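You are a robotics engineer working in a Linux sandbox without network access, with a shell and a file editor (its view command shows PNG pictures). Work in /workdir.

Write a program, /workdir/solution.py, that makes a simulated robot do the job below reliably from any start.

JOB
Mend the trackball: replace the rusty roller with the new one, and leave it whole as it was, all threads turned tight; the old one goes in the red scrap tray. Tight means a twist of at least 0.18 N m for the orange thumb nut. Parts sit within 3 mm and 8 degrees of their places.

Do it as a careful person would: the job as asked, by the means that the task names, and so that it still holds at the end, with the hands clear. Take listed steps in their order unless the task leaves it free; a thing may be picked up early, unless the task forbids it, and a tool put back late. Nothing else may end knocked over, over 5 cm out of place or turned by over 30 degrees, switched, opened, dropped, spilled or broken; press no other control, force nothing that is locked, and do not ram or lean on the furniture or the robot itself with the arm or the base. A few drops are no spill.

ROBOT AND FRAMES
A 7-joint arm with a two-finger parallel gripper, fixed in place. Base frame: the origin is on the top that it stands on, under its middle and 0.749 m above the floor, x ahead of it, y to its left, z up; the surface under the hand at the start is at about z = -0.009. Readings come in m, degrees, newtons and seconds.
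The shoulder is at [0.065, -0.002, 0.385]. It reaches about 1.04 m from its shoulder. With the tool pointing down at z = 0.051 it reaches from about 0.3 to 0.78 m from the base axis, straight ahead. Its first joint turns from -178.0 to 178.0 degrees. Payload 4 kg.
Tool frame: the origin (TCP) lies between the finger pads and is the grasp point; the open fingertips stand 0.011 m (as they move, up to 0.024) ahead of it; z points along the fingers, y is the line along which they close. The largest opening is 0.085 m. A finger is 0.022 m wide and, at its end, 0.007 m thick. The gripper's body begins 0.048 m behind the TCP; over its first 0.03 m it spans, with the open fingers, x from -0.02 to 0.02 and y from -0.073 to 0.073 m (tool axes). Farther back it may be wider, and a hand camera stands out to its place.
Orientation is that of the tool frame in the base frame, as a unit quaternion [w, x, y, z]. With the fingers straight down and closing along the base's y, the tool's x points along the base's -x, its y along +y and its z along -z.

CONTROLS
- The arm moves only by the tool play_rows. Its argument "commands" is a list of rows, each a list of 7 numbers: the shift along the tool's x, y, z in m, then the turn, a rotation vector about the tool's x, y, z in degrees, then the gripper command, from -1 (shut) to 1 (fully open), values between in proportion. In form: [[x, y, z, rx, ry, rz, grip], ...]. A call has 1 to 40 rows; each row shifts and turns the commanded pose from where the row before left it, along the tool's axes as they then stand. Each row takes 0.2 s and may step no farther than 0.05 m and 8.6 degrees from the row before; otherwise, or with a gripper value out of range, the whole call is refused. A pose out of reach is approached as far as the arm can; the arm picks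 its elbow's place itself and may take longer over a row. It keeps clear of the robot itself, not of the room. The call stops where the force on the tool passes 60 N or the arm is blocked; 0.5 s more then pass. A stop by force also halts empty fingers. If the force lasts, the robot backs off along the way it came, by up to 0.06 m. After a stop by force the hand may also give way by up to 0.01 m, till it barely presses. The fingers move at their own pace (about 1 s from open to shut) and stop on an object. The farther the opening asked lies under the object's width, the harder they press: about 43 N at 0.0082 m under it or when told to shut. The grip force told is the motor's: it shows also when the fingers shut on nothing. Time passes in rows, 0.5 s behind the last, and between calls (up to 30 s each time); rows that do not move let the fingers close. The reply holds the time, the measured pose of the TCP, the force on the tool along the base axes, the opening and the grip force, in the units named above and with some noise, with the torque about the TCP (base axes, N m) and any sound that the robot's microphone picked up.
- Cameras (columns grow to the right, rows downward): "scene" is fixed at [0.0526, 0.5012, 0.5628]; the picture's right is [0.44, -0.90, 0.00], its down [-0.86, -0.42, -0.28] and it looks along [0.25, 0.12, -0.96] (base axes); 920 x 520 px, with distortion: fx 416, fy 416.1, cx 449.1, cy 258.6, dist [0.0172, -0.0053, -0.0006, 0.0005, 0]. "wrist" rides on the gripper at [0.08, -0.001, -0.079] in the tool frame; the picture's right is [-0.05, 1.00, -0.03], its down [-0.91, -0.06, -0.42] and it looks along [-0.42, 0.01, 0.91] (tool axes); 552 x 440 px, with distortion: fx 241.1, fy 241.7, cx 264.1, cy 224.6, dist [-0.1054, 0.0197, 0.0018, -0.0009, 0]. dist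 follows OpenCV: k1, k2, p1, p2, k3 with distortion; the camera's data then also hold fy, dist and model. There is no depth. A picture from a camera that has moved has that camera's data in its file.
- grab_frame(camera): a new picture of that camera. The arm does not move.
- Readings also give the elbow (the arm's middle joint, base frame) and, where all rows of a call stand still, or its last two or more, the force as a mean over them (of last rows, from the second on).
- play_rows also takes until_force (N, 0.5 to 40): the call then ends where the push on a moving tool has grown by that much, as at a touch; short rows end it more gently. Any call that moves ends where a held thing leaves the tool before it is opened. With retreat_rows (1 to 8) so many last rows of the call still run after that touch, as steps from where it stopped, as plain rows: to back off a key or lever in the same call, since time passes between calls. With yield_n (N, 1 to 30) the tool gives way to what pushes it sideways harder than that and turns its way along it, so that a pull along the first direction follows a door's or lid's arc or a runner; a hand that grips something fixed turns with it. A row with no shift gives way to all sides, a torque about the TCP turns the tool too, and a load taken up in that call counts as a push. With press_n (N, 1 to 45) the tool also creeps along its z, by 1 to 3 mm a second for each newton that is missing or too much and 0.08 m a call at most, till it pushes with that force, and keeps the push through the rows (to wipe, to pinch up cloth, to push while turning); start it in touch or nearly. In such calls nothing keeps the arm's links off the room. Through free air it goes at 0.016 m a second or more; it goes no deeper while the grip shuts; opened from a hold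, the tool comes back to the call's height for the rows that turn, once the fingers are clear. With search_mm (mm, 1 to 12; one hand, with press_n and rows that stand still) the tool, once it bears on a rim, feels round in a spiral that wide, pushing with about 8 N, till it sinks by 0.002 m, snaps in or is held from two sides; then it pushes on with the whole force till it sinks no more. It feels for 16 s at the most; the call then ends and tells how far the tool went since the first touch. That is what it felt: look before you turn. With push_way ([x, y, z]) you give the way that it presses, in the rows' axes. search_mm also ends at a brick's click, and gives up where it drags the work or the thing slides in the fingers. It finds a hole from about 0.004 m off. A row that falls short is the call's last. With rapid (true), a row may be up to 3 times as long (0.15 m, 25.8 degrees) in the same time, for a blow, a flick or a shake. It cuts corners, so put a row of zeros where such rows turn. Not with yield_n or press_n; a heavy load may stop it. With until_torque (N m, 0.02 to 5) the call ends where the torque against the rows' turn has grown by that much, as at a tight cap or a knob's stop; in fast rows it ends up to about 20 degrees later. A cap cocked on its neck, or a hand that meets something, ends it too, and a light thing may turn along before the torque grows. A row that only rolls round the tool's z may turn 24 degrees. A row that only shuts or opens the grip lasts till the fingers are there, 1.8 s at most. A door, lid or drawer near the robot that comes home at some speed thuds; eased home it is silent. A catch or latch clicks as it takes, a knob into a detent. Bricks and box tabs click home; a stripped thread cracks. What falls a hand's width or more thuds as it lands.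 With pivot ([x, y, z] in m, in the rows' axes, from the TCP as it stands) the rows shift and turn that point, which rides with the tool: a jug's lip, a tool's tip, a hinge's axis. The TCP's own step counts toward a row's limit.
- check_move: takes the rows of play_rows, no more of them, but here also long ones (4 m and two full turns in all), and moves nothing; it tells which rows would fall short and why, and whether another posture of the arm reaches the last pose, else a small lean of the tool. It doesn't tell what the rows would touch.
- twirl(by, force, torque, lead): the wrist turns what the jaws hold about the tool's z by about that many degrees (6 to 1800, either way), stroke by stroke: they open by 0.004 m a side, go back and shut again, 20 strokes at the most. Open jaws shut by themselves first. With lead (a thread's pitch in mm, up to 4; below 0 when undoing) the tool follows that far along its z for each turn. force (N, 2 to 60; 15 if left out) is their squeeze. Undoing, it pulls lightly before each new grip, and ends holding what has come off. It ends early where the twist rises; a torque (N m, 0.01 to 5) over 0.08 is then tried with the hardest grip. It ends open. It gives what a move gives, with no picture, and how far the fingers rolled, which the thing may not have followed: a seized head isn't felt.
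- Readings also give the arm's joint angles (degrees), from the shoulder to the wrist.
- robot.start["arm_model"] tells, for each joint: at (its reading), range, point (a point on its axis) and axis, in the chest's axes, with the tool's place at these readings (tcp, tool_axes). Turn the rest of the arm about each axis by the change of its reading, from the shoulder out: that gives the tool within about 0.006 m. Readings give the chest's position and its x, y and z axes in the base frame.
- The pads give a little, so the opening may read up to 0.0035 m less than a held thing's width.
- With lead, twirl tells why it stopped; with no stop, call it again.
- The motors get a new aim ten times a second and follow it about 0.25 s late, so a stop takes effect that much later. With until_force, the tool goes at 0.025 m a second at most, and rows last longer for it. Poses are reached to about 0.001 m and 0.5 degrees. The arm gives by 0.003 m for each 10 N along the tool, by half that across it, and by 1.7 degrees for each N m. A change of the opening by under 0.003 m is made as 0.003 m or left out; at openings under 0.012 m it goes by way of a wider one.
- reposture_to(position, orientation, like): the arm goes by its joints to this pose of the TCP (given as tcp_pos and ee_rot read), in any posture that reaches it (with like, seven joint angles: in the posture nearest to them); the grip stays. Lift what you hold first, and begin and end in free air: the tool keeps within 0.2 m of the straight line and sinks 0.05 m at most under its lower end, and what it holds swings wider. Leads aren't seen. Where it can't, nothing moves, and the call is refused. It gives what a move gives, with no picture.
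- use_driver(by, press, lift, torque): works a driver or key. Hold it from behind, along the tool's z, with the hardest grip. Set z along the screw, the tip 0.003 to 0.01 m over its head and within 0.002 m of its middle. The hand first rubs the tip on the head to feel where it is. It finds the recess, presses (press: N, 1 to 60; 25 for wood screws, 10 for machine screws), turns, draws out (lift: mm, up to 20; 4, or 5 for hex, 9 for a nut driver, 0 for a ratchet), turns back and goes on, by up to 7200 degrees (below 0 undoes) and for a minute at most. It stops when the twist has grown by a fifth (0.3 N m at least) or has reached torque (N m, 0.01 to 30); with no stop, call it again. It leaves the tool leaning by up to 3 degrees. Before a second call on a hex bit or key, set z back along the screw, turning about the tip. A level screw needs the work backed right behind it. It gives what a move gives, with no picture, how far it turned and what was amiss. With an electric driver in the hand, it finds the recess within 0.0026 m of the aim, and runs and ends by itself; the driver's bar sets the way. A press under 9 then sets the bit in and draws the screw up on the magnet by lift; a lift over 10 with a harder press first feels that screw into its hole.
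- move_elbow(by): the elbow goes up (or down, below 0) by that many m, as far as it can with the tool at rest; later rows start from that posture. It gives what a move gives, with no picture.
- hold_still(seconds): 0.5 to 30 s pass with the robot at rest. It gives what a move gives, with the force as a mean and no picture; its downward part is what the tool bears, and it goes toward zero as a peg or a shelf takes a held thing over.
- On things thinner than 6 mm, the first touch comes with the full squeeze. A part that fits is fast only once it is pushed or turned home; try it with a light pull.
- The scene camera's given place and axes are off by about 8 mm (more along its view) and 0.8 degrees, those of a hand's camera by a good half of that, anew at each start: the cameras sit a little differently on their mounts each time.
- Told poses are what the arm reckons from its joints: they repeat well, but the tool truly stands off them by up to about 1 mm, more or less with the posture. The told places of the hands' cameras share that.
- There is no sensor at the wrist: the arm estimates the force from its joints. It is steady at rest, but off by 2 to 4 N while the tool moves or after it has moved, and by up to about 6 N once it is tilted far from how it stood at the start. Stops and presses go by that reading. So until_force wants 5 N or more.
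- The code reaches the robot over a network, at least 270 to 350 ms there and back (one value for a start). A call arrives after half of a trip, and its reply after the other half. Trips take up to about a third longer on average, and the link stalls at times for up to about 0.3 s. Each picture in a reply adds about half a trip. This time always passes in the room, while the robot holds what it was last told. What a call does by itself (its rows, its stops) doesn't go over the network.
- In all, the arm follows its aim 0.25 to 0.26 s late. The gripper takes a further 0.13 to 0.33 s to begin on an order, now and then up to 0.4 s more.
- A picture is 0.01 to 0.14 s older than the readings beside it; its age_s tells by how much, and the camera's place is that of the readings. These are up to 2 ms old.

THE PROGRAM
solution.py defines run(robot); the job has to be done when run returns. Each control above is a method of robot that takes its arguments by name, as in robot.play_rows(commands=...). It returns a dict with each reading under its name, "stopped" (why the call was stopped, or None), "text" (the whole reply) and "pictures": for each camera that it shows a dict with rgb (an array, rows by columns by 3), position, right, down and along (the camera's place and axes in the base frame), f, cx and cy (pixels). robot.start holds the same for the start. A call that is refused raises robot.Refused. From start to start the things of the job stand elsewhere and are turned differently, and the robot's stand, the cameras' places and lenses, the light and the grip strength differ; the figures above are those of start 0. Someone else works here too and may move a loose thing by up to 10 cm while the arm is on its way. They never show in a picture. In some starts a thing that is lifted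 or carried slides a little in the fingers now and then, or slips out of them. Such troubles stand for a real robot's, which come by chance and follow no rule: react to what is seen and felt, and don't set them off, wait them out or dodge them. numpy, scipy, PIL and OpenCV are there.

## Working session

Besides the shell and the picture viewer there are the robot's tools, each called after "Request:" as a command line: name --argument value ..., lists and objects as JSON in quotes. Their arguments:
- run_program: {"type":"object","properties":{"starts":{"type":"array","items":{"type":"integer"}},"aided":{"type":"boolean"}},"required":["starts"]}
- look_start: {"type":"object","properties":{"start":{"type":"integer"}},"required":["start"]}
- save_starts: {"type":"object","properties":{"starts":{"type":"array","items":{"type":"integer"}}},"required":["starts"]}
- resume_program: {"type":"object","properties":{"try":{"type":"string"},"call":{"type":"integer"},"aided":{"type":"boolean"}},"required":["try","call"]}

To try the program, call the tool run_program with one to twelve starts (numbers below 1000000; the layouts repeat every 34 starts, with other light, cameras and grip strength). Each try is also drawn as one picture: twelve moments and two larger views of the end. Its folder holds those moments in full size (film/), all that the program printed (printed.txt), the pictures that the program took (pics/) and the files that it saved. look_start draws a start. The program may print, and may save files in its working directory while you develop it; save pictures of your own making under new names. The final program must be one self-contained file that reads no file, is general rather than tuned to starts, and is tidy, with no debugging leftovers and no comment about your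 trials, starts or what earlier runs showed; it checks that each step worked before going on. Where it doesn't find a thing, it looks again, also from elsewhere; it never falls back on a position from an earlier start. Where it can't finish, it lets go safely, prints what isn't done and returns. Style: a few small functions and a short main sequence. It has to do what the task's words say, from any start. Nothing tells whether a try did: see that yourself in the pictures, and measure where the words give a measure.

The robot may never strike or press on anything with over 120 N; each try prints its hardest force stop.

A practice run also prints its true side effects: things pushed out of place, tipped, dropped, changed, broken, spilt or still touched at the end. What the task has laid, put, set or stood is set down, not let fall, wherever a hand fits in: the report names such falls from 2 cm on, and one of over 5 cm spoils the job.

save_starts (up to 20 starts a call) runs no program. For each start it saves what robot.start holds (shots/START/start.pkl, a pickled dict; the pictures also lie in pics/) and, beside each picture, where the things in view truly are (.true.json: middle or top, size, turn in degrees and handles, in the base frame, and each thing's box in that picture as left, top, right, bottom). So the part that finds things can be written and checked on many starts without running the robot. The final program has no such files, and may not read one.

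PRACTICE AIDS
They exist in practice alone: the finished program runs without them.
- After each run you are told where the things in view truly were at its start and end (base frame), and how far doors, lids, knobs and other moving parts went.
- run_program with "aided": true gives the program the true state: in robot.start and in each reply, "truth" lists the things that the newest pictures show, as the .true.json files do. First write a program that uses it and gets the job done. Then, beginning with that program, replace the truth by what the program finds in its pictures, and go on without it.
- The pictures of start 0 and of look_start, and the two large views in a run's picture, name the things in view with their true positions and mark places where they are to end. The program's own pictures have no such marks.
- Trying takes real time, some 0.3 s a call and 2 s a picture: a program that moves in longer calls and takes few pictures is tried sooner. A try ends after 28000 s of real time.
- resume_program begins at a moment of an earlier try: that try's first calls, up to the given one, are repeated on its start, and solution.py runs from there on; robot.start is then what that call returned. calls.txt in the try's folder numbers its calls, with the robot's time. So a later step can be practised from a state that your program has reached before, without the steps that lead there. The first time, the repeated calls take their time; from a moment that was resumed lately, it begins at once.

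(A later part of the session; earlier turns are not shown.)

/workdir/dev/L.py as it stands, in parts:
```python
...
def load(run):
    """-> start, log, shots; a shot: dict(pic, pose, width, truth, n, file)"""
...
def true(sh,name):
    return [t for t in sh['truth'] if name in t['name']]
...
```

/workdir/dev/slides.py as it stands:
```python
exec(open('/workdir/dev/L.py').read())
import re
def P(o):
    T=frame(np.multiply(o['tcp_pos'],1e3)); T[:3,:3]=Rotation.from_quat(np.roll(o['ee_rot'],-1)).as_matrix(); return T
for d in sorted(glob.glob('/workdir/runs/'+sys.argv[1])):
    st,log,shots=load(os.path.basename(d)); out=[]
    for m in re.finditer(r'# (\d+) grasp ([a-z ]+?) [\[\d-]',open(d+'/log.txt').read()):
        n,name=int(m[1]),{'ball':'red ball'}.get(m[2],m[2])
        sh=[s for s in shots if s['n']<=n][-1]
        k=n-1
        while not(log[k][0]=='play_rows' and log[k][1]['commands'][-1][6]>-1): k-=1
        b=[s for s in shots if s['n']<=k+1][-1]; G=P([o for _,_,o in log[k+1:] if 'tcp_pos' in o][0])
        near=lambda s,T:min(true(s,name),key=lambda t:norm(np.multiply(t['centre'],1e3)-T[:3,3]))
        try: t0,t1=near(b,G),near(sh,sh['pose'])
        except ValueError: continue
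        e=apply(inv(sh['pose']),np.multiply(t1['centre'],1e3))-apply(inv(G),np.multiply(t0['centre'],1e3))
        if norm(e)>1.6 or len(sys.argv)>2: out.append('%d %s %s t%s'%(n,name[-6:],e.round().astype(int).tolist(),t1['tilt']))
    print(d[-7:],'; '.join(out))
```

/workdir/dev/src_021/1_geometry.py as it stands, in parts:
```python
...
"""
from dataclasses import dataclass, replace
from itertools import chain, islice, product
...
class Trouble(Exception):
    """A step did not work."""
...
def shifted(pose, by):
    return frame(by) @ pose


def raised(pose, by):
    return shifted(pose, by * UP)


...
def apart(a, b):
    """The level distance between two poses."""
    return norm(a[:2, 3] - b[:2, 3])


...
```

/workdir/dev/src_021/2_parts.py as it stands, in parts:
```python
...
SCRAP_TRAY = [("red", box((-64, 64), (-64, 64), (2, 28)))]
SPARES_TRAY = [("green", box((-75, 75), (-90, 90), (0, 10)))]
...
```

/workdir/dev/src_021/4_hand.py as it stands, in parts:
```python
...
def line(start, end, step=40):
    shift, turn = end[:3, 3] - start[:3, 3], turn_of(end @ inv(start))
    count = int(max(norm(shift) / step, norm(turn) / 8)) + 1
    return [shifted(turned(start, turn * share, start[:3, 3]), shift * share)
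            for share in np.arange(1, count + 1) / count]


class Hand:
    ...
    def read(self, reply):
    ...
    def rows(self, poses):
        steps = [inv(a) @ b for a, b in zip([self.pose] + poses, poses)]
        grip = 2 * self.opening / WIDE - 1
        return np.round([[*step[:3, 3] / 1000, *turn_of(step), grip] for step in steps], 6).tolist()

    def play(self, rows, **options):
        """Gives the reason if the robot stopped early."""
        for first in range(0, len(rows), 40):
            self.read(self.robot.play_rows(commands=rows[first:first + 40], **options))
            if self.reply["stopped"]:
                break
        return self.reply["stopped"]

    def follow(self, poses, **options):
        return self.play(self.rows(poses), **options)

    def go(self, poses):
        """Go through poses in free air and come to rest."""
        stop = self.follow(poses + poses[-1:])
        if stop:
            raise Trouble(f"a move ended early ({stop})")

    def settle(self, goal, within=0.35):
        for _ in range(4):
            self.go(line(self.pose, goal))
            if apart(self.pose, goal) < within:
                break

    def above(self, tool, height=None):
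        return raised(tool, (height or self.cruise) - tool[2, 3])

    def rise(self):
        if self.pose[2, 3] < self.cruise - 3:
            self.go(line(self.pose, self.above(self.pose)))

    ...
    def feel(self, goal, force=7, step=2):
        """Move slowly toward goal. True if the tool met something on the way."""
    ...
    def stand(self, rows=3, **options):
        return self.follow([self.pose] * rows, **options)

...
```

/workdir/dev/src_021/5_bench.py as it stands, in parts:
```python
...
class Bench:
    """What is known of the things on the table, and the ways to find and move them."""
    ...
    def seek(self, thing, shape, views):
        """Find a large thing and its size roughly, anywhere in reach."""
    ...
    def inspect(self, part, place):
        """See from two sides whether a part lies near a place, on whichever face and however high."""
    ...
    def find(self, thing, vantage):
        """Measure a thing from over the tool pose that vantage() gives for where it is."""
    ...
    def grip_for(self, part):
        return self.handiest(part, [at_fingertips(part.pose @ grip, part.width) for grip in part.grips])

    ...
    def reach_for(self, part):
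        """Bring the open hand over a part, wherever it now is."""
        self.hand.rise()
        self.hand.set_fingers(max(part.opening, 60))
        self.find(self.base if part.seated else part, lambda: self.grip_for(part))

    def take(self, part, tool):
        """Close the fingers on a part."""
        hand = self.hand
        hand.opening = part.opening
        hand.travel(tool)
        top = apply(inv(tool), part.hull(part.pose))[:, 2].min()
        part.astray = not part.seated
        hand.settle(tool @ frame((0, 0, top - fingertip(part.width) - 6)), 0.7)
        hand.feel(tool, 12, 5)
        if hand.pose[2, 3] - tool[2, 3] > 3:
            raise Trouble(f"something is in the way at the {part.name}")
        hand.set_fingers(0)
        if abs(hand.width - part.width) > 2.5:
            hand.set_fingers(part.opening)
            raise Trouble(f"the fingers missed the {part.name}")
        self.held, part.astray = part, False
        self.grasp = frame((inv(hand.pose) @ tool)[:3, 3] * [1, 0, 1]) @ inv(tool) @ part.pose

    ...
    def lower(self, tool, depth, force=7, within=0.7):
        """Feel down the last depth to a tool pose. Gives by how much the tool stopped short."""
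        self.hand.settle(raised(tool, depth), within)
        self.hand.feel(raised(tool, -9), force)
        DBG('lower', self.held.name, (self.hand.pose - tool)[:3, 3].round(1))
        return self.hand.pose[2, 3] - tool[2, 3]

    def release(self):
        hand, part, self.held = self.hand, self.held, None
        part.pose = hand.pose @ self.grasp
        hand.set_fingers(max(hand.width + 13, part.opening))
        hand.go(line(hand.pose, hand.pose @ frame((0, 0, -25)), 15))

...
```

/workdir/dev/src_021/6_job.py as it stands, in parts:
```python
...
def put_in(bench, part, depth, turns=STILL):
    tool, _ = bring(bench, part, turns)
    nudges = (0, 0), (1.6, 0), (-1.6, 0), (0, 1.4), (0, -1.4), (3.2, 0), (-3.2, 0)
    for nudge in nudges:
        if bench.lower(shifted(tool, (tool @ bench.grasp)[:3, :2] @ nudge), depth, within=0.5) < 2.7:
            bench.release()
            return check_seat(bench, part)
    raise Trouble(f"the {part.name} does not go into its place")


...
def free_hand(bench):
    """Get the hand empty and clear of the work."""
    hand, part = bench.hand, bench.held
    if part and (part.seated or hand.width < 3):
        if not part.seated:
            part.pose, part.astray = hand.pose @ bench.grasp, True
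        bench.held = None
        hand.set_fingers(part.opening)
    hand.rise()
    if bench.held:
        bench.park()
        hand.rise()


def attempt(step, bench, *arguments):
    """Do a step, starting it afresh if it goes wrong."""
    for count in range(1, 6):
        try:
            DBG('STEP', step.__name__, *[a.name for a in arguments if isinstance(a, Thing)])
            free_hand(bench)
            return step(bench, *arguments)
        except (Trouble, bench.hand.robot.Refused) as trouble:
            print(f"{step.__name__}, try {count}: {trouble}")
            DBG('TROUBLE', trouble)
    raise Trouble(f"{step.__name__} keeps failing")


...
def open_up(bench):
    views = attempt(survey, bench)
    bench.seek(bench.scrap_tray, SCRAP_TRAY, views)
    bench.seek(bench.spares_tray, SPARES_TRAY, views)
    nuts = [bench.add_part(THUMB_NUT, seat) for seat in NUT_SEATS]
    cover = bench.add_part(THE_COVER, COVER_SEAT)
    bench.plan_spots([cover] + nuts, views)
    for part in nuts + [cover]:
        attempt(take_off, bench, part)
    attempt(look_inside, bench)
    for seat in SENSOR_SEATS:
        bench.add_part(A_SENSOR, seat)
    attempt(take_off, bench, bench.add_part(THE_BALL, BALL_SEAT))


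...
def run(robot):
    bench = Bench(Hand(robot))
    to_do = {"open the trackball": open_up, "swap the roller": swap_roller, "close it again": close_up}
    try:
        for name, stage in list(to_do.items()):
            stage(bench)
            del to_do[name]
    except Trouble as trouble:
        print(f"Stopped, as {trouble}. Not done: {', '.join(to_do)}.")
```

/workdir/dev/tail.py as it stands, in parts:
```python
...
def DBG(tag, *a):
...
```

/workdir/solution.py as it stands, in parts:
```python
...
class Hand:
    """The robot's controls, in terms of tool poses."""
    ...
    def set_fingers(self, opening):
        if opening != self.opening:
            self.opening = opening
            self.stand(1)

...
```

```bash
cd /workdir; cat dev/L.py | head -40; python3 - <<'E'
import pickle,numpy as np
st,log=pickle.load(open('runs/021_start7/log.pkl','rb'))
for i in list(range(436,501)):
    n,kw,o=log[i-1]
    t=[(x.get('yaw'),) for x in o.get('truth') or [] if 'nut' in x['name']]
    print(i,len(kw['commands']),round(sum(r[5] for r in kw['commands'])),kw.get('until_torque',''),o['tcp_pos'][2],o['wrist_torque'],round(o['gripper_width']*1e3,1),o['grasp_force'],o['joint angles'][6],t)
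print([x for x in log[330][2]['truth'] if 'nut' in x['name']])
E
```

```text
import os; os.environ['OMP_NUM_THREADS']='1'
import pickle,json,time,glob,sys
exec(''.join(open(f).read() for f in sorted(glob.glob('/workdir/src/[0-9]*.py'))))
np.set_printoptions(precision=2,suppress=True,linewidth=170)
def load(run):
    """-> start, log, shots; a shot: dict(pic, pose, width, truth, n, file)"""
    d=glob.glob(f'/workdir/runs/{run}')[0]
    start,log=pickle.load(open(d+'/log.pkl','rb'))
    files=sorted([f for f in glob.glob(d+'/pics/*.png')],key=lambda f:int(os.path.basename(f).split('_')[0]))
    files=files[-sum(n=='grab_frame' for n,_,_ in log):]
    shots=[];last=start
    for i,(n,kw,o) in enumerate(log,1):
        if 'tcp_pos' in o: last=o
        if n=='grab_frame':
            f=files[len(shots)]; p=dict(o['pictures'][kw['camera']]); p['rgb']=cv2.imread(f)[:,:,::-1]
            P=frame(np.multiply(last['tcp_pos'],1e3)); P[:3,:3]=Rotation.from_quat(np.roll(last['ee_rot'],-1)).as_matrix()
            shots.append(dict(pic=p,pose=P,width=last['gripper_width']*1e3,truth=o.get('truth'),n=i,file=f,cam=kw['camera']))
    return start,log,shots
def view(sh,err=np.eye(4)):
    if sh['cam']=='scene': return View(sh['pic'])
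    return View(sh['pic'],err).hide(apply(sh['pose'],s) for s in fingers(sh['width']))
def true(sh,name):
    return [t for t in sh['truth'] if name in t['name']]
def draw(v,items,zoom=3,half=70,centre=None):
    im=np.clip(v.rgb[:,:,::-1],0,255).astype(np.uint8).copy(); im[v.clear==0]=im[v.clear==0]*.8+[45,15,0]
    if centre is None: centre=v.project(apply(items[0][1],np.vstack([c for _,c in items[0][0]]).mean(0)))
    o=centre-half
    im=cv2.warpAffine(im,np.array([[zoom,0,-o[0]*zoom],[0,zoom,-o[1]*zoom]],float),(int(2*half*zoom),)*2,flags=cv2.INTER_CUBIC)
    for shape,pose in items:
        for c,k in shape:
            for p in v.outline(apply(pose,k))[1]: cv2.circle(im,tuple(int(x) for x in np.round((p-o)*zoom)),1,(255,255,0),-1)
        for e in v.edges(shape,pose,2)[0]: cv2.circle(im,tuple(int(x) for x in np.round((e[3:5]-o)*zoom)),1,(255,0,255),-1)
    return im
def sheet(ims,cols,out='/workdir/dev/m.png',labels=None):
    ims=[i.copy() for i in ims]
    for i,l in zip(ims,labels or []): cv2.putText(i,str(l),(3,13),0,.45,(0,0,0),3); cv2.putText(i,str(l),(3,13),0,.45,(255,255,255),1)
    while len(ims)%cols: ims.append(np.zeros_like(ims[0]))
    cv2.imwrite(out,np.vstack([np.hstack(ims[i:i+cols]) for i in range(0,len(ims),cols)]))
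import re
def cal(run):
436 12 -244  0.0877 [-0.15, -0.21, -0.13] 37.2 0.1 75.8 [(160.0,), (-142.0,)]
437 1 0  0.0876 [-0.11, -0.18, -0.06] 24.3 35.7 75.7 [(160.0,), (-142.0,)]
438 1 0  0.0876 [-0.23, -0.13, -0.05] 24.3 35.8 75.6 [(160.0,), (-142.0,)]
439 19 220 0.2 0.0872 [-0.24, 0.0, -0.36] 23.7 35.8 -3.1 [(160.0,), (131.0,)]
440 1 0  0.0872 [-0.39, 0.1, -0.2] 23.7 36.1 -2.7 [(160.0,), (131.0,)]
441 1 4  0.087 [-0.29, 0.04, 0.15] 24.0 35.6 -5.7 [(160.0,), (131.0,)]
442 1 4  0.0868 [-0.25, 0.04, 0.22] 24.0 35.6 -9.6 [(160.0,), (129.0,)]
443 1 4  0.0864 [-0.24, 0.09, 0.21] 24.3 36.2 -13.6 [(160.0,), (128.0,)]
444 1 4  0.0861 [-0.18, -0.02, 0.07] 24.3 35.6 -16.9 [(160.0,), (128.0,)]
445 1 4  0.0859 [-0.14, 0.08, 0.19] 24.3 35.8 -21.2 [(160.0,), (128.0,)]
446 1 4  0.0855 [-0.09, -0.14, 0.15] 24.3 35.9 -25.0 [(160.0,), (127.0,)]
447 1 0  0.0855 [-0.02, 0.24, -0.09] 24.3 36.2 -25.2 [(160.0,), (127.0,)]
448 1 0  0.0876 [-0.16, 0.04, -0.08] 37.2 0.0 -25.3 [(160.0,), (127.0,)]
449 1 0  0.0875 [-0.15, 0.05, -0.08] 37.2 0.0 -25.3 [(160.0,), (127.0,)]
450 6 -104  0.0869 [-0.01, 0.11, -0.05] 37.2 0.1 75.0 [(160.0,), (127.0,)]
451 1 0  0.087 [-0.33, 0.03, -0.1] 24.0 35.8 74.9 [(160.0,), (127.0,)]
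452 1 0  0.087 [-0.27, 0.08, -0.12] 24.0 35.6 75.0 [(160.0,), (127.0,)]
453 1 4  0.0867 [-0.19, 0.08, 0.25] 24.3 35.3 72.0 [(160.0,), (127.0,)]
454 1 4  0.0862 [-0.26, 0.03, 0.23] 24.3 35.3 68.3 [(160.0,), (127.0,)]
455 1 4  0.0858 [-0.25, 0.2, 0.15] 24.3 35.8 63.8 [(160.0,), (127.0,)]
456 1 4  0.0856 [-0.22, 0.02, 0.02] 24.3 35.9 60.0 [(160.0,), (127.0,)]
457 1 4  0.0852 [-0.15, -0.02, 0.01] 24.0 36.2 55.3 [(160.0,), (127.0,)]
458 1 4  0.0848 [-0.01, 0.0, 0.14] 23.7 35.9 51.8 [(160.0,), (127.0,)]
459 1 0  0.0848 [0.22, -0.11, -0.05] 23.7 35.5 51.6 [(160.0,), (127.0,)]
460 1 0  0.0873 [0.0, 0.19, -0.13] 36.9 0.1 51.5 [(160.0,), (127.0,)]
461 1 0  0.0874 [0.0, 0.18, -0.13] 36.9 0.0 51.5 [(160.0,), (127.0,)]
462 3 -24  0.0877 [-0.13, 0.13, 0.03] 36.9 0.0 74.6 [(160.0,), (127.0,)]
463 1 0  0.0879 [-0.24, 0.05, -0.17] 24.0 35.7 74.5 [(160.0,), (127.0,)]
464 1 0  0.0878 [-0.2, 0.19, 0.11] 24.0 35.9 74.6 [(160.0,), (127.0,)]
465 19 220 0.2 0.0867 [-0.03, 0.08, -0.19] 24.3 36.1 73.2 [(160.0,), (127.0,)]
466 1 0  0.0867 [-0.15, 0.11, -0.14] 24.3 35.8 73.5 [(160.0,), (127.0,)]
467 1 4  0.0865 [-0.26, 0.03, 0.2] 24.3 35.7 70.5 [(160.0,), (127.0,)]
468 1 4  0.0863 [-0.17, -0.05, 0.2] 24.3 36.0 66.9 [(160.0,), (126.0,)]
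469 1 4  0.086 [-0.18, 0.05, 0.13] 24.3 35.8 62.2 [(160.0,), (126.0,)]
470 1 4  0.0856 [-0.25, -0.08, 0.14] 24.3 36.0 58.3 [(160.0,), (126.0,)]
471 1 4  0.0854 [-0.15, -0.12, -0.03] 24.0 35.5 54.2 [(160.0,), (126.0,)]
472 1 4  0.0851 [-0.16, -0.14, 0.1] 23.7 35.9 50.3 [(160.0,), (126.0,)]
473 1 0  0.0851 [0.08, -0.36, -0.02] 23.7 35.8 50.0 [(160.0,), (126.0,)]
474 1 0  0.0872 [0.05, 0.0, 0.02] 36.9 0.0 49.7 [(160.0,), (126.0,)]
475 1 0  0.0879 [-0.06, -0.1, -0.15] 36.9 0.0 49.7 [(160.0,), (126.0,)]
476 3 -25  0.0879 [0.04, -0.02, -0.07] 36.9 0.0 74.4 [(160.0,), (126.0,)]
477 1 0  0.088 [0.03, 0.01, 0.11] 24.0 35.9 74.3 [(160.0,), (126.0,)]
478 1 0  0.0879 [-0.19, -0.05, 0.07] 24.0 36.1 74.4 [(160.0,), (126.0,)]
479 19 220 0.14 0.0874 [-0.06, -0.05, -0.14] 24.0 35.6 73.2 [(160.0,), (126.0,)]
480 1 0  0.0874 [-0.14, 0.03, 0.05] 24.0 36.0 73.5 [(160.0,), (126.0,)]
481 1 4  0.0871 [-0.34, -0.01, 0.4] 24.3 35.8 70.2 [(160.0,), (126.0,)]
482 1 1  0.087 [-0.19, -0.02, 0.27] 24.3 36.5 69.5 [(160.0,), (126.0,)]
483 1 4  0.0866 [-0.39, -0.07, 0.24] 24.3 36.3 65.6 [(160.0,), (126.0,)]
484 1 4  0.0862 [-0.22, 0.14, 0.24] 24.3 35.9 61.4 [(160.0,), (125.0,)]
485 1 4  0.0859 [-0.26, -0.01, 0.16] 24.3 36.2 57.5 [(160.0,), (125.0,)]
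486 1 4  0.0855 [-0.2, -0.03, 0.13] 24.0 35.7 52.9 [(160.0,), (125.0,)]
487 1 0  0.0855 [-0.17, -0.01, -0.04] 24.0 35.3 52.8 [(160.0,), (125.0,)]
488 1 0  0.0878 [-0.07, 0.03, -0.08] 36.9 0.1 52.8 [(160.0,), (125.0,)]
489 1 0  0.0877 [-0.06, 0.03, -0.08] 36.9 0.1 52.9 [(160.0,), (125.0,)]
490 2 -22  0.0876 [0.0, -0.13, -0.16] 36.9 0.0 74.1 [(160.0,), (125.0,)]
491 1 0  0.0878 [-0.01, -0.11, -0.17] 24.0 36.0 74.0 [(160.0,), (125.0,)]
492 1 0  0.0878 [-0.07, -0.19, -0.1] 24.0 36.1 74.1 [(160.0,), (125.0,)]
493 1 4  0.0875 [-0.11, -0.01, 0.28] 24.3 36.6 70.9 [(160.0,), (125.0,)]
494 1 1  0.0874 [-0.15, -0.01, 0.26] 24.3 36.5 69.8 [(160.0,), (125.0,)]
495 1 1  0.0873 [-0.04, -0.04, 0.26] 24.3 36.1 68.8 [(160.0,), (125.0,)]
496 1 1  0.0872 [-0.29, 0.03, 0.26] 24.3 36.3 68.0 [(160.0,), (125.0,)]
497 1 1  0.0871 [-0.15, 0.05, 0.26] 24.3 35.5 66.9 [(160.0,), (124.0,)]
498 1 1  0.087 [-0.18, -0.01, 0.18] 24.3 36.2 66.0 [(160.0,), (124.0,)]
499 1 0  0.087 [-0.12, 0.03, -0.11] 24.3 35.8 65.7 [(160.0,), (124.0,)]
500 1 0  0.0876 [-0.24, 0.13, -0.07] 37.2 0.0 65.4 [(160.0,), (124.0,)]
[{'name': 'orange thumb nut', 'centre': [0.392, 0.526, 0.002], 'size': [0.025, 0.025, 0.015], 'yaw': 160.0, 'tilt': 0, 'foot_top_z': [-0.005, 0.009]}, {'name': 'orange thumb nut', 'centre': [0.198, 0.55, 0.068], 'size': [0.025, 0.025, 0.015], 'yaw': -64.0, 'tilt': 0, 'foot_top_z': [0.061, 0.075]}]
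```

```bash
cd /workdir; python3 dev/slides.py '021*' | cut -c1-170 | head -30; grep -h -E 'heard|left the tool|blocked' runs/021*/log.txt | sed -E 's/.*\] (.*)/\1/' | sort | uniq -c | cut -c1-150; grep -h '  # .* grasp' runs/021*/log.txt | awk '{print}' | sed -E 's/^  # [0-9]+ //' | cut -c1-140 | grep -v -E '\[ ?-?0\. +-?0\. +-?0\.[0-9]?\]' | head -50
```

```text
_start2 51 mb nut [2, 1, -5] t0; 89 mb nut [2, 0, -6] t0; 182 roller [0, -2, 0] t0
start29 52 mb nut [1, 0, -7] t0; 90 mb nut [0, 0, -6] t0
start30 59 mb nut [1, 0, -7] t0; 105 mb nut [1, 2, -7] t0
tart340 54 mb nut [0, 0, -5] t0; 92 mb nut [1, 0, -5] t0; 213 sensor [-1, -2, 0] t0; 284 mb nut [1, 1, 1] t1
_start4 51 mb nut [1, -1, -6] t0; 91 mb nut [0, 1, -6] t0; 185 roller [0, -2, 0] t10; 283 mb nut [1, -2, 1] t0
tart445 51 mb nut [1, 0, -5] t0; 89 mb nut [1, 0, -5] t1
tart658 55 mb nut [1, -1, -5] t1; 97 mb nut [0, -1, -6] t0; 452 mb nut [2, 1, 0] t1
_start7 59 mb nut [0, 1, -5] t0; 105 mb nut [0, 0, -6] t1; 120 cover [-2, -1, -1] t1; 139 d ball [2, 0, -1] t2; 161 sensor [-2, 0, 0] t0; 222 sensor [2, -1, 0] t0; 252 d 
      8 heard: pop
      6 heard: snap
      1 heard: snap stopped in row 12: the force on the tool changed by as much as was asked; the commanded po
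      1 heard: snap stopped in row 5: it sank and bears again, or is held from two sides; the commanded pose i
grasp cover [-0.7  0.4 -0.3] [-0.1 -0.  -0.3] 0.48 0.88 at [172.1, -606.6, 126.8] y-135 err [0.1, 0.4, -0.2] dy-180 tilt0
grasp cover [-0.2  0.3  0.3] [-0.1  0.1 -0.2] 0.78 0.89 at [79.6, -465.6, 127.7] y-46 err [-0.4, -0.6, -0.3] dy-179 tilt0
grasp cover [ 0.  -0.1 -0.2] [ 0.1 -0.3 -0.1] 0.93 0.95 at [621.8, 214.4, 118.5] y105 err [-0.2, 0.4, -0.5] dy180 tilt1
grasp cover [ 0.3  0.2 -0.4] [ 0.2  0.1 -0.1] 0.85 0.87 at [446.2, 268.7, 119.0] y82 err [0.2, 0.7, -0.0] dy-180 tilt0
grasp cover [-0.5  0.   0.2] [-0.  -0.2  0.2] 0.92 0.95 at [16.4, -432.4, 125.6] y-1 err [0.4, -0.4, -0.4] dy179 tilt0
grasp cover [-0.3  0.3 -0.6] [ 0.4 -0.4 -0. ] 0.84 0.93 at [43.7, -629.5, 127.7] y-94 err [-0.3, 0.5, -0.3] dy-180 tilt0
grasp cover [ 0.3 -0.3 -0.3] [-0.3 -0.3 -0.1] 0.83 0.96 at [224.6, 418.3, 119.9] y-150 err [0.6, 0.3, 0.9] dy-180 tilt0
grasp cover [-0.1  0.2 -0.4] [-0.1  0.1 -0.1] 0.86 0.92 at [124.1, 593.9, 119.6] y-60 err [0.1, -0.1, 0.6] dy-180 tilt0
grasp cover [-0.2 -0.2 -0.3] [-0.1 -0.4  0.1] 0.92 0.94 at [339.8, 278.9, 121.1] y105 err [-0.2, -0.1, 0.1] dy180 tilt0
grasp cover [-0.1 -0.1 -0.8] [ 0.2 -0.4 -0.1] 0.92 0.95 at [547.5, 239.8, 122.9] y14 err [-0.5, -0.2, -0.1] dy180 tilt0
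grasp cover [-0.1  0.1 -0.5] [ 0.4 -0.1  0.1] 0.91 0.96 at [152.0, 355.7, 123.8] y90 err [0.0, -0.3, -0.2] dy-180 tilt0
grasp cover [-0.2 -0.4  0.1] [-0.1 -0.2 -0. ] 0.93 0.93 at [307.3, 468.9, 124.8] y-73 err [0.3, -0.1, -0.2] dy-180 tilt0
grasp cover [-1.  -0.4  0.2] [0.2 0.2 0.3] 0.71 0.81 at [303.4, 362.2, 121.5] y30 err [0.4, 0.2, 0.5] dy-0 tilt0
grasp cover [-0.4  0.2 -0.4] [-0.2  0.3  0.2] 0.91 0.92 at [194.1, 539.4, 120.6] y72 err [1.1, 0.4, 0.6] dy0 tilt0
grasp cover [ 0.1 -0.  -0.4] [ 0.1 -0.7  0.1] 0.72 0.82 at [211.5, 347.2, 123.0] y120 err [-0.5, 0.2, 0.0] dy180 tilt1
grasp cover [-0.1 -0.3  0.1] [0.1 0.  0.1] 0.97 0.96 at [254.8, 553.7, 121.9] y3 err [-1.2, 0.7, -0.1] dy180 tilt0
```

```bash
cd /workdir; grep -B1 -A3 'left the tool' runs/020_start340/log.txt | cut -c1-230; python3 - <<'E'
import re
def sub(f,a,b):
    s=open(f).read(); assert s.count(a)==1,(f,a,s.count(a)); open(f,'w').write(s.replace(a,b))
H,B,J='src/4_hand.py','src/5_bench.py','src/6_job.py'
sub('src/1_geometry.py','from dataclasses','from contextlib import suppress\nfrom dataclasses')
sub(H,'''            self.read(self.robot.play_rows(commands=rows[first:first + 40], **options))
''','''            try:
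                self.read(self.robot.play_rows(commands=rows[first:first + 40], **options))
            except self.robot.Refused as refusal:
                raise Trouble(f"a move was refused ({refusal})") from refusal
''')
sub(H,'''    def go(self, poses):
        """Go through poses in free air and come to rest."""
        stop = self.follow(poses + poses[-1:])
''','''    def go(self, poses, **options):
        """Go through poses in free air and come to rest."""
        stop = self.follow(poses + poses[-1:], **options)
''')
sub(H,'''    def settle(self, goal, within=0.35):
        for _ in range(4):
            self.go(line(self.pose, goal))
            if apart(self.pose, goal) < within:
                break
''','''    def settle(self, goal, within):
        """Go warily to a pose close to the work, and correct what the arm misses it by."""
        self.go(line(self.pose, goal), until_force=15)
        for _ in range(3):
            if apart(self.pose, goal) > within:
                self.go([goal])
''')
sub(B,'''        self.find(self.base if part.seated else part, lambda: self.grip_for(part))
''','''        self.find(self.base if part.seated else part, lambda: self.grip_for(part))
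        if part.astray:     # it may lie beside its seat
            self.inspect(part, part.pose)
''')
sub(B,'''        part.astray = not part.seated
''','''        part.astray = True
''')
sub(B,'''        self.hand.settle(raised(tool, depth), within)
        self.hand.feel(raised(tool, -9), force)
''','''        self.hand.settle(raised(tool, depth), within)
        if not self.hand.feel(raised(tool, -12), force):
            raise Trouble(f"the {self.held.name} met nothing to rest on")
''')
sub(J,'''        if bench.lower(shifted(tool, (tool @ bench.grasp)[:3, :2] @ nudge), depth, within=0.5) < 2.7:''',
'''        if bench.lower(shifted(tool, (tool @ bench.grasp)[:3, :2] @ nudge), depth, within=0.5) < 2.7:''')
sub(J,'''    if part and (part.seated or hand.width < 3):
''','''    hand.stand(5)
    if part and (part.seated or hand.width < 3):
''')
sub(J,'''        except (Trouble, bench.hand.robot.Refused) as trouble:''','''        except Trouble as trouble:''')
sub(J,'''    bench.seek(bench.scrap_tray, SCRAP_TRAY, views)
    bench.seek(bench.spares_tray, SPARES_TRAY, views)
''','''    attempt(Bench.seek, bench, bench.scrap_tray, SCRAP_TRAY, views)
    attempt(Bench.seek, bench, bench.spares_tray, SPARES_TRAY, views)
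''')
sub(J,'''def attempt(step''','''def let_go(bench):
    """Set down what the hand holds, right below it if nothing better works, and get clear."""
    hand = bench.hand
    with suppress(Trouble):
        free_hand(bench)
    with suppress(Trouble):
        if bench.held:
            hand.feel(hand.above(hand.pose, bench.table + 10))
            bench.release()
        hand.rise()


def attempt(step''')
sub(J,'''        print(f"Stopped, as''','''        let_go(bench)
        print(f"Stopped, as''')
E
grep -h -E 'feel<lower' runs/021*/log.txt | grep -v STOP | cut -c1-200 | head
```

```text
  # 273 handiest thumb nut 156 lean 0 roll -72 
274 t646 play<travel<find<bring 22  [82.7, 463.2, 141.1] F [-0.9, -1.8, -1.3] T 0.09 w0.0 j [81, 42, -9, 102, 10, 38, -25] heard: thud stops so far: 1 stopped in row 8: the held thing left the tool; the commanded pose is now the m
  # 274 TROUBLE a move ended early (stopped in row 8: the held thing left the tool; the commanded pose is now the measured one) 
275 t648 play<set_fingers<attempt<mend 1  [82.7, 463.3, 140.8] F [-0.82, -1.72, -1.37] T 0.08 w38.8 j [81, 42, -9, 102, 10, 38, -25] stops so far: 1
  # 275 STEP screw_on thumb nut 
276 t650 play<set_fingers<take<lift_out 1  [82.7, 463.3, 140.8] F [-0.84, -1.71, -1.36] T 0.09 w60.0 j [81, 42, -9, 102, 10, 38, -25] stops so far: 1
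53 t158 play<feel<lower<set_down<park 21 {'until_force': 7} [5.3, -585.2, 26.5] F [-1.5, -1.1, 0.9] T 0.1 w23.9 j [-115, 72, -43, 73, 53, 54, 62] stopped in row 21: the force on the tool changed by as
91 t286 play<feel<lower<set_down<park 21 {'until_force': 7} [-30.5, -377.0, 26.1] F [0.3, 1.5, 1.8] T 0.05 w23.5 j [-119, 55, -21, 117, 60, 20, 18] stopped in row 20: the force on the tool changed by 
106 t317 play<feel<lower<set_down<park 21 {'until_force': 7} [209.9, -646.2, 30.6] F [-1.5, 1.3, 1.4] T 0.1 w7.6 j [-81, 73, -10, 51, 12, 57, -64] stopped in row 20: the force on the tool changed by a
125 t353 play<feel<lower<set_down<park 21 {'until_force': 7} [172.6, -608.0, 38.9] F [-0.6, 0.1, 0.6] T 0.01 w55.6 j [-90, 68, -23, 66, 28, 51, -12] stopped in row 21: the force on the tool changed by
147 t402 play<feel<lower<set_down<park 21 {'until_force': 7} [141.5, -344.9, 41.7] F [-0.7, 0.9, 0.3] T 0.08 w17.6 j [-86, 50, -12, 120, 34, 18, -31] stopped in row 20: the force on the tool changed b
164 t434 play<feel<lower<set_down<scrap 21 {'until_force': 7} [48.8, -246.1, 32.9] F [-0.8, -0.9, 1.0] T 0.02 w15.1 j [-68, 53, 17, 141, 28, -9, -54] stopped in row 18: the force on the tool changed b
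184 t472 play<feel<lower<put_in<attempt 14 {'until_force': 7} [98.2, -443.0, 47.7] F [-0.2, 1.0, 0.4] T 0.14 w15.1 j [-104, 52, -15, 119, 34, -1, 15] stopped in row 13: the force on the tool changed b
209 t516 play<feel<lower<enter<plug_in 13 {'until_force': 9} [73.9, -417.0, 64.0] F [-0.5, 0.1, -0.2] T 0.09 w17.6 j [-100, 49, -18, 112, 36, 24, 8] heard: snap stopped in row 12: the force on the too
233 t562 play<feel<lower<put_in<attempt 12 {'until_force': 7} [80.3, -465.0, 64.0] F [-0.4, 0.8, 1.4] T 0.21 w55.6 j [-94, 51, -10, 103, 18, 28, -20] stopped in row 10: the force on the tool changed b
255 t610 play<feel<lower<put_in<attempt 18 {'until_force': 7} [118.7, -429.8, 87.2] F [-0.9, 0.3, 0.3] T 0.02 w7.6 j [-95, 47, -18, 109, 30, 29, 9] stopped in row 17: the force on the tool changed by 
```

```bash
cd /workdir; sed -i '/^    hand.stand(5)$/d' src/6_job.py; cat > dev/sub.py <<'E'
def sub(f,a,b):
    s=open(f).read(); assert s.count(a)==1,(f,a,s.count(a)); open(f,'w').write(s.replace(a,b))
G,P,V,H,B,J=['/workdir/src/'+x+'.py' for x in '1_geometry 2_parts 3_vision 4_hand 5_bench 6_job'.split()]
E
cat > dev/faults.py <<'E'

# ---- fault injection
_init = Bench.__init__
def _binit(s, hand):
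    global BENCH, FAULT
    _init(s, hand); BENCH = s; FAULT = None
Bench.__init__ = _binit
_travel = Hand.travel
def _ftravel(self, tool, height=None):
    global FAULT
    import inspect
    b = BENCH
    if b.held and apart(self.pose, tool) > 60:
        if FAULT is None: FAULT = dict(FAULTS[min(FAULTS, key=lambda k: norm(b.base.pose[:2, 3] - k))])
        names = [f.function for f in inspect.stack(0)]
        key = b.held.name.split()[0] + (' in' if 'bring' in names else ' out')
        if key in FAULT and 'stand_up' not in names:
            _travel(self, shifted(self.pose, (tool - self.pose)[:3, 3] * FAULT.pop(key)))
            self.set_fingers(b.held.opening); self.set_fingers(0); self.stand(10)
            DBG('INJECT', key, [(np.round(np.multiply(t['centre'], 1e3)).tolist(), t['yaw'], t['tilt']) for t in self.reply.get('truth') or [] if b.held.name in t['name']])
            raise Trouble('injected ' + key)
    _travel(self, tool, height)
Hand.travel = _ftravel
_rusty = rusty_seat
def rusty_seat(bench):
    return 1 - _rusty(bench) if FAULT.get('B') else _rusty(bench)
E
cat > dev/build.sh <<'E'
#!/bin/bash
cd /workdir
if [ "$1" = final ]; then cat src/[0-9]*.py | grep -v '^ *DBG(' > solution.py
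elif [ "$1" = faults ]; then cat src/[0-9]*.py dev/tail.py dev/faults.py dev/fault_list.py > solution.py
else cat src/[0-9]*.py dev/tail.py > solution.py; fi
python3 -m py_compile solution.py; python3 -m pyflakes solution.py 2>/dev/null; wc -l solution.py
E
python3 - <<'E'
import json,glob
for n in range(34):
    for f in glob.glob(f'/workdir/shots/{n}/pics/*.true.json'):
        d=json.load(open(f)); d=d if isinstance(d,list) else d.get('things',d)
        t=[x for x in d if 'trackball base' in x['name'] or 'trackball cover' in x['name']]
        if t: print(n,[int(v*1000) for v in t[0]['centre'][:2]],end='; '); break
E
```

```text
0 [123, 592]; 1 [331, 329]; 2 [81, -465]; 3 [306, 469]; 4 [548, 241]; 5 [16, -551]; 6 [156, -571]; 7 [255, 552]; 8 [329, 279]; 9 [104, 421]; 10 [291, -400]; 11 [404, 360]; 12 [193, 539]; 13 [230, 452]; 14 [467, 26]; 15 [117, 609]; 16 [154, -420]; 17 [129, -438]; 18 [280, 518]; 19 [141, -426]; 20 [33, 495]; 21 [340, 289]; 22 [414, 252]; 23 [426, 352]; 24 [262, 486]; 25 [294, 417]; 26 [205, -508]; 27 [396, 461]; 28 [565, 252]; 29 [446, 267]; 30 [44, -630]; 31 [420, 439]; 32 [441, 281]; 33 [313, 378]; 
```

```bash
cd /workdir; cat > dev/fault_list.py <<'E'
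FAULTS = {
 (331, 329): {'thumb out': .15, 'sensor out': .8, 'B': 1, 'thumb in': .3},   # 1
 (329, 279): {'thumb out': .8, 'rusty out': .5, 'new in': .4, 'sensor in': .2},  # 8
 (104, 421): {'cover out': .9, 'B': 1, 'cover in': .1, 'thumb in': .95},  # 9
 (291, -400): {'B': 1, 'ball in': .2},  # 10
 (404, 360): {'cover out': .15, 'rusty out': .1, 'new in': .9, 'sensor in': .9},  # 11
 (230, 452): {'ball out': .1, 'sensor out': .2, 'new in': .05, 'cover in': .9},  # 13
}
E
dev/build.sh faults
```

```text
1425 solution.py
```

Request:
run_program --starts '[1,8,9,10,11,13]' --aided true

```text
start 1: the program ran to its end; ended at 573 s after 203 calls; force stops 0; side effects: none; picture: runs/022_start1/film.png
truly, at the start (base frame, m): trackball base middle [0.331, 0.329, 0.031], turned 129.0 degrees; new roller middle [0.251, 0.146, 0.014], turned 82.0 degrees; red ball middle [0.331, 0.329, 0.048], turned 129.0 degrees; trackball cover middle [0.331, 0.329, 0.062], turned 129.0 degrees; orange thumb nut middle [0.368, 0.284, 0.063], turned 129.0 degrees; orange thumb nut middle [0.295, 0.373, 0.063], turned 129.0 degrees; scrap top [0.382, 0.697, -0.002], turned 54.0 degrees; spares tray middle [0.211, 0.147, 0.005], turned 82.0 degrees
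truly, at the end (base frame, m): trackball base middle [0.331, 0.328, 0.031], turned 130.0 degrees; new roller middle [0.251, 0.146, 0.014], turned 82.0 degrees; steel roller middle [0.347, 0.303, 0.026], turned -140.0 degrees; idler roller middle [0.302, 0.33, 0.026], turned 85.0 degrees; red ball middle [0.238, 0.509, 0.023], turned 134.0 degrees; trackball cover middle [0.237, 0.508, 0.004], turned 30.0 degrees; optical sensor middle [0.33, 0.374, 0.033], turned 130.0 degrees; optical sensor middle [0.327, 0.337, 0.027], turned 148.0 degrees; orange thumb nut middle [0.158, 0.349, 0.002], turned 162.0 degrees; orange thumb nut middle [0.426, 0.432, 0.002], turned -81.0 degrees; rusty roller middle [0.351, 0.35, 0.026], turned 130.0 degrees; scrap top [0.382, 0.697, -0.002], turned 54.0 degrees; spares tray middle [0.211, 0.147, 0.005], turned 82.0 degrees; trackball leaflet middle [-0.012, 0.487, 0.127], turned 75.0 degrees; red scrap tray middle [0.382, 0.697, 0.009], turned 54.0 degrees
take_off, try 1: injected thumb out
take_off, try 1: injected sensor out
take_off, try 2: the sensor is out of reach
take_off, try 3: the sensor is out of reach
take_off, try 4: the sensor is out of reach
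take_off, try 5: the sensor is out of reach
Stopped, as take_off keeps failing. Not done: swap the roller, close it again.
calls 203 real 675 cpu 48

start 8: the program ran to its end; ended at 964 s after 337 calls; force stops 0; side effects: none; picture: runs/022_start8/film.png
truly, at the start (base frame, m): trackball base middle [0.329, 0.279, 0.032], turned 31.0 degrees; new roller middle [0.208, 0.123, 0.014], turned 49.0 degrees; red ball middle [0.329, 0.28, 0.048], turned 31.0 degrees; trackball cover middle [0.329, 0.279, 0.063], turned 31.0 degrees; orange thumb nut middle [0.279, 0.25, 0.064], turned 31.0 degrees; orange thumb nut middle [0.38, 0.309, 0.064], turned 31.0 degrees; scrap top [0.572, 0.557, -0.001], turned 31.0 degrees; spares tray middle [0.175, 0.146, 0.006], turned 49.0 degrees
truly, at the end (base frame, m): trackball base middle [0.329, 0.28, 0.032], turned 31.0 degrees; new roller middle [0.314, 0.223, 0.019], turned -6.0 degrees; steel roller middle [0.301, 0.268, 0.027], turned 121.0 degrees; idler roller middle [0.336, 0.308, 0.027], turned -14.0 degrees; red ball middle [0.371, 0.494, 0.023], turned 75.0 degrees; trackball cover middle [0.372, 0.495, 0.004], turned 0.0 degrees; optical sensor middle [0.247, 0.378, 0.011], turned 60.0 degrees; optical sensor middle [0.285, 0.296, 0.033], turned 121.0 degrees; orange thumb nut middle [0.464, 0.339, 0.002], turned 34.0 degrees; orange thumb nut middle [0.504, 0.402, 0.002], turned -88.0 degrees; rusty roller middle [0.56, 0.531, 0.009], turned -179.0 degrees; scrap top [0.572, 0.557, -0.001], turned 31.0 degrees; spares tray middle [0.175, 0.146, 0.006], turned 49.0 degrees
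take_off, try 1: injected thumb out
scrap, try 1: injected rusty out
put_in, try 1: injected new in
put_in, try 2: the new roller is nowhere to be seen
put_in, try 3: a move ended early (stopped in row 13: the arm was blocked (upper arm on something outside); the commanded pose is now the measured one)
put_in, try 4: a move ended early (stopped in row 4: the arm was blocked; the commanded pose is now the measured one)
put_in, try 5: a move ended early (stopped in row 26: the arm was blocked (forearm on something outside); the commanded pose is now the measured one)
Stopped, as put_in keeps failing. Not done: swap the roller, close it again.
calls 337 real 1001 cpu 115

start 9: the program ran to its end; ended at 1503 s after 681 calls; force stops 0; side effects: none; picture: runs/022_start9/film.png
truly, at the start (base frame, m): trackball base middle [0.104, 0.421, 0.029], turned 135.0 degrees; new roller middle [0.216, 0.197, 0.012], turned 96.0 degrees; red ball middle [0.104, 0.421, 0.046], turned 135.0 degrees; trackball cover middle [0.104, 0.421, 0.06], turned 135.0 degrees; orange thumb nut middle [0.146, 0.379, 0.062], turned 135.0 degrees; orange thumb nut middle [0.063, 0.462, 0.062], turned 135.0 degrees; scrap top [0.106, 0.775, -0.004], turned 93.0 degrees; spares tray middle [0.176, 0.189, 0.003], turned 96.0 degrees
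truly, at the end (base frame, m): trackball base middle [0.106, 0.421, 0.029], turned 134.0 degrees; new roller middle [0.124, 0.397, 0.024], turned -136.0 degrees; steel roller middle [0.08, 0.752, 0.006], turned -120.0 degrees; red ball middle [0.106, 0.421, 0.046], turned 137.0 degrees; trackball cover middle [0.106, 0.422, 0.06], turned -46.0 degrees; orange thumb nut middle [0.147, 0.379, 0.062], turned 150.0 degrees; orange thumb nut middle [0.065, 0.463, 0.062], turned 176.0 degrees; rusty roller middle [0.125, 0.445, 0.024], turned 134.0 degrees; scrap top [0.106, 0.775, -0.004], turned 93.0 degrees; spares tray middle [0.177, 0.19, 0.003], turned 95.0 degrees; trackball leaflet middle [-0.162, 0.473, 0.124], turned 91.0 degrees; red scrap tray middle [0.106, 0.775, 0.006], turned 93.0 degrees
take_off, try 1: injected cover out
put_in, try 1: injected cover in
screw_on, try 1: injected thumb in
calls 681 real 1807 cpu 39

start 10: the program ran to its end; ended at 605 s after 220 calls; force stops 0; side effects: none; picture: runs/022_start10/film.png
truly, at the start (base frame, m): trackball base middle [0.291, -0.4, 0.038], turned 83.0 degrees; new roller middle [0.309, -0.771, 0.02], turned 71.0 degrees; red ball middle [0.291, -0.4, 0.054], turned 83.0 degrees; trackball cover middle [0.291, -0.4, 0.068], turned 83.0 degrees; orange thumb nut middle [0.284, -0.458, 0.07], turned 83.0 degrees; orange thumb nut middle [0.299, -0.342, 0.07], turned 83.0 degrees; scrap top [0.162, -0.2, 0.004], turned 92.0 degrees; red scrap tray middle [0.162, -0.2, 0.013], turned 92.0 degrees; trackball leaflet middle [-0.061, -0.545, 0.133], turned 102.0 degrees
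truly, at the end (base frame, m): trackball base middle [0.291, -0.4, 0.038], turned 83.0 degrees; new roller middle [0.284, -0.429, 0.032], turned 173.0 degrees; steel roller middle [0.182, -0.22, 0.014], turned -150.0 degrees; idler roller middle [0.273, -0.377, 0.032], turned 38.0 degrees; red ball middle [0.165, -0.56, 0.029], turned 105.0 degrees; trackball cover middle [0.166, -0.561, 0.01], turned 135.0 degrees; optical sensor middle [0.324, -0.368, 0.039], turned 83.0 degrees; optical sensor middle [0.283, -0.215, 0.009], turned -169.0 degrees; orange thumb nut middle [0.326, -0.55, 0.007], turned -156.0 degrees; orange thumb nut middle [0.157, -0.398, 0.007], turned -164.0 degrees; rusty roller middle [0.321, -0.4, 0.032], turned 83.0 degrees; scrap top [0.162, -0.2, 0.004], turned 92.0 degrees; red scrap tray middle [0.162, -0.2, 0.013], turned 92.0 degrees
plug_in, try 1: the fingers missed the sensor
plug_in, try 2: the sensor is out of reach
plug_in, try 3: the sensor is out of reach
plug_in, try 4: the sensor is out of reach
plug_in, try 5: the sensor is out of reach
Stopped, as plug_in keeps failing. Not done: swap the roller, close it again.
calls 220 real 706 cpu 40

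start 11: the program ran to its end; ended at 1305 s after 384 calls; force stops 0; side effects: tb roller worn was dropped, not set down; picture: runs/022_start11/film.png
truly, at the start (base frame, m): trackball base middle [0.404, 0.36, 0.032], turned 152.0 degrees; new roller middle [0.656, 0.405, 0.012], turned -155.0 degrees; red ball middle [0.404, 0.36, 0.049], turned 152.0 degrees; trackball cover middle [0.404, 0.36, 0.065], turned 152.0 degrees; orange thumb nut middle [0.459, 0.331, 0.066], turned 152.0 degrees; orange thumb nut middle [0.348, 0.39, 0.066], turned 152.0 degrees; scrap top [0.103, 0.275, -0.005], turned -171.0 degrees; red scrap tray middle [0.103, 0.275, 0.005], turned -171.0 degrees; trackball leaflet middle [0.468, 0.016, 0.124], turned -166.0 degrees
truly, at the end (base frame, m): trackball base middle [0.403, 0.36, 0.032], turned 152.0 degrees; new roller middle [0.656, 0.405, 0.012], turned -155.0 degrees; steel roller middle [0.429, 0.342, 0.025], turned -118.0 degrees; idler roller middle [0.372, 0.351, 0.025], turned 107.0 degrees; red ball middle [0.29, 0.212, 0.022], turned 105.0 degrees; trackball cover middle [0.29, 0.212, 0.002], turned -30.0 degrees; optical sensor middle [0.553, 0.319, 0.009], turned -150.0 degrees; optical sensor middle [0.412, 0.311, 0.033], turned -118.0 degrees; orange thumb nut middle [0.51, 0.248, -0.001], turned 124.0 degrees; orange thumb nut middle [0.441, 0.192, -0.001], turned 150.0 degrees; rusty roller middle [0.392, 0.38, 0.017], turned 159.0 degrees; scrap top [0.103, 0.275, -0.005], turned -171.0 degrees; red scrap tray middle [0.103, 0.275, 0.005], turned -171.0 degrees; red lead plug middle [0.227, -0.064, -0.003], turned -169.0 degrees; orange lead plug middle [0.201, -0.115, -0.003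], turned -166.0 degrees; orange lead plug middle [0.162, -0.125, -0.003], turned -166.0 degrees
take_off, try 1: injected cover out
take_off, try 2: the cover is nowhere to be seen
take_off, try 3: the cover is nowhere to be seen
scrap, try 1: injected rusty out
scrap, try 2: the rusty roller is nowhere to be seen
scrap, try 3: the rusty roller is nowhere to be seen
scrap, try 4: the rusty roller is nowhere to be seen
scrap, try 5: the rusty roller is nowhere to be seen
Stopped, as scrap keeps failing. Not done: swap the roller, close it again.
calls 384 real 1255 cpu 167

start 13: the program ran to its end; ended at 752 s after 230 calls; force stops 0; side effects: tb sensor was dropped, not set down; picture: runs/022_start13/film.png
truly, at the start (base frame, m): trackball base middle [0.23, 0.452, 0.03], turned -151.0 degrees; new roller middle [0.521, 0.6, 0.013], turned -136.0 degrees; red ball middle [0.23, 0.452, 0.046], turned -151.0 degrees; trackball cover middle [0.23, 0.452, 0.06], turned -151.0 degrees; orange thumb nut middle [0.28, 0.479, 0.062], turned -151.0 degrees; orange thumb nut middle [0.18, 0.425, 0.062], turned -151.0 degrees; scrap top [0.048, 0.295, -0.002], turned -156.0 degrees; red scrap tray middle [0.048, 0.295, 0.007], turned -156.0 degrees
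truly, at the end (base frame, m): trackball base middle [0.23, 0.452, 0.03], turned -151.0 degrees; new roller middle [0.521, 0.6, 0.013], turned -136.0 degrees; steel roller middle [0.256, 0.463, 0.025], turned -61.0 degrees; idler roller middle [0.223, 0.424, 0.025], turned 164.0 degrees; trackball cover middle [0.45, 0.394, 0.004], turned 45.0 degrees; optical sensor middle [0.226, 0.445, 0.019], turned 173.0 degrees; optical sensor middle [0.272, 0.435, 0.031], turned -61.0 degrees; orange thumb nut middle [0.367, 0.496, 0.001], turned 82.0 degrees; orange thumb nut middle [0.298, 0.339, 0.001], turned 90.0 degrees; rusty roller middle [0.213, 0.475, 0.025], turned -151.0 degrees; scrap top [0.048, 0.295, -0.002], turned -156.0 degrees; red scrap tray middle [0.048, 0.295, 0.007], turned -156.0 degrees; trackball leaflet middle [0.471, 0.165, 0.126], turned -155.0 degrees; spares tray middle [0.551, 0.575, 0.004], turned -136.0 degrees
take_off, try 1: injected ball out
take_off, try 1: injected sensor out
take_off, try 2: something is in the way at the sensor
take_off, try 3: something is in the way at the sensor
take_off, try 4: something is in the way at the sensor
take_off, try 5: something is in the way at the sensor
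Stopped, as take_off keeps failing. Not done: swap the roller, close it again.
calls 230 real 798 cpu 112
```

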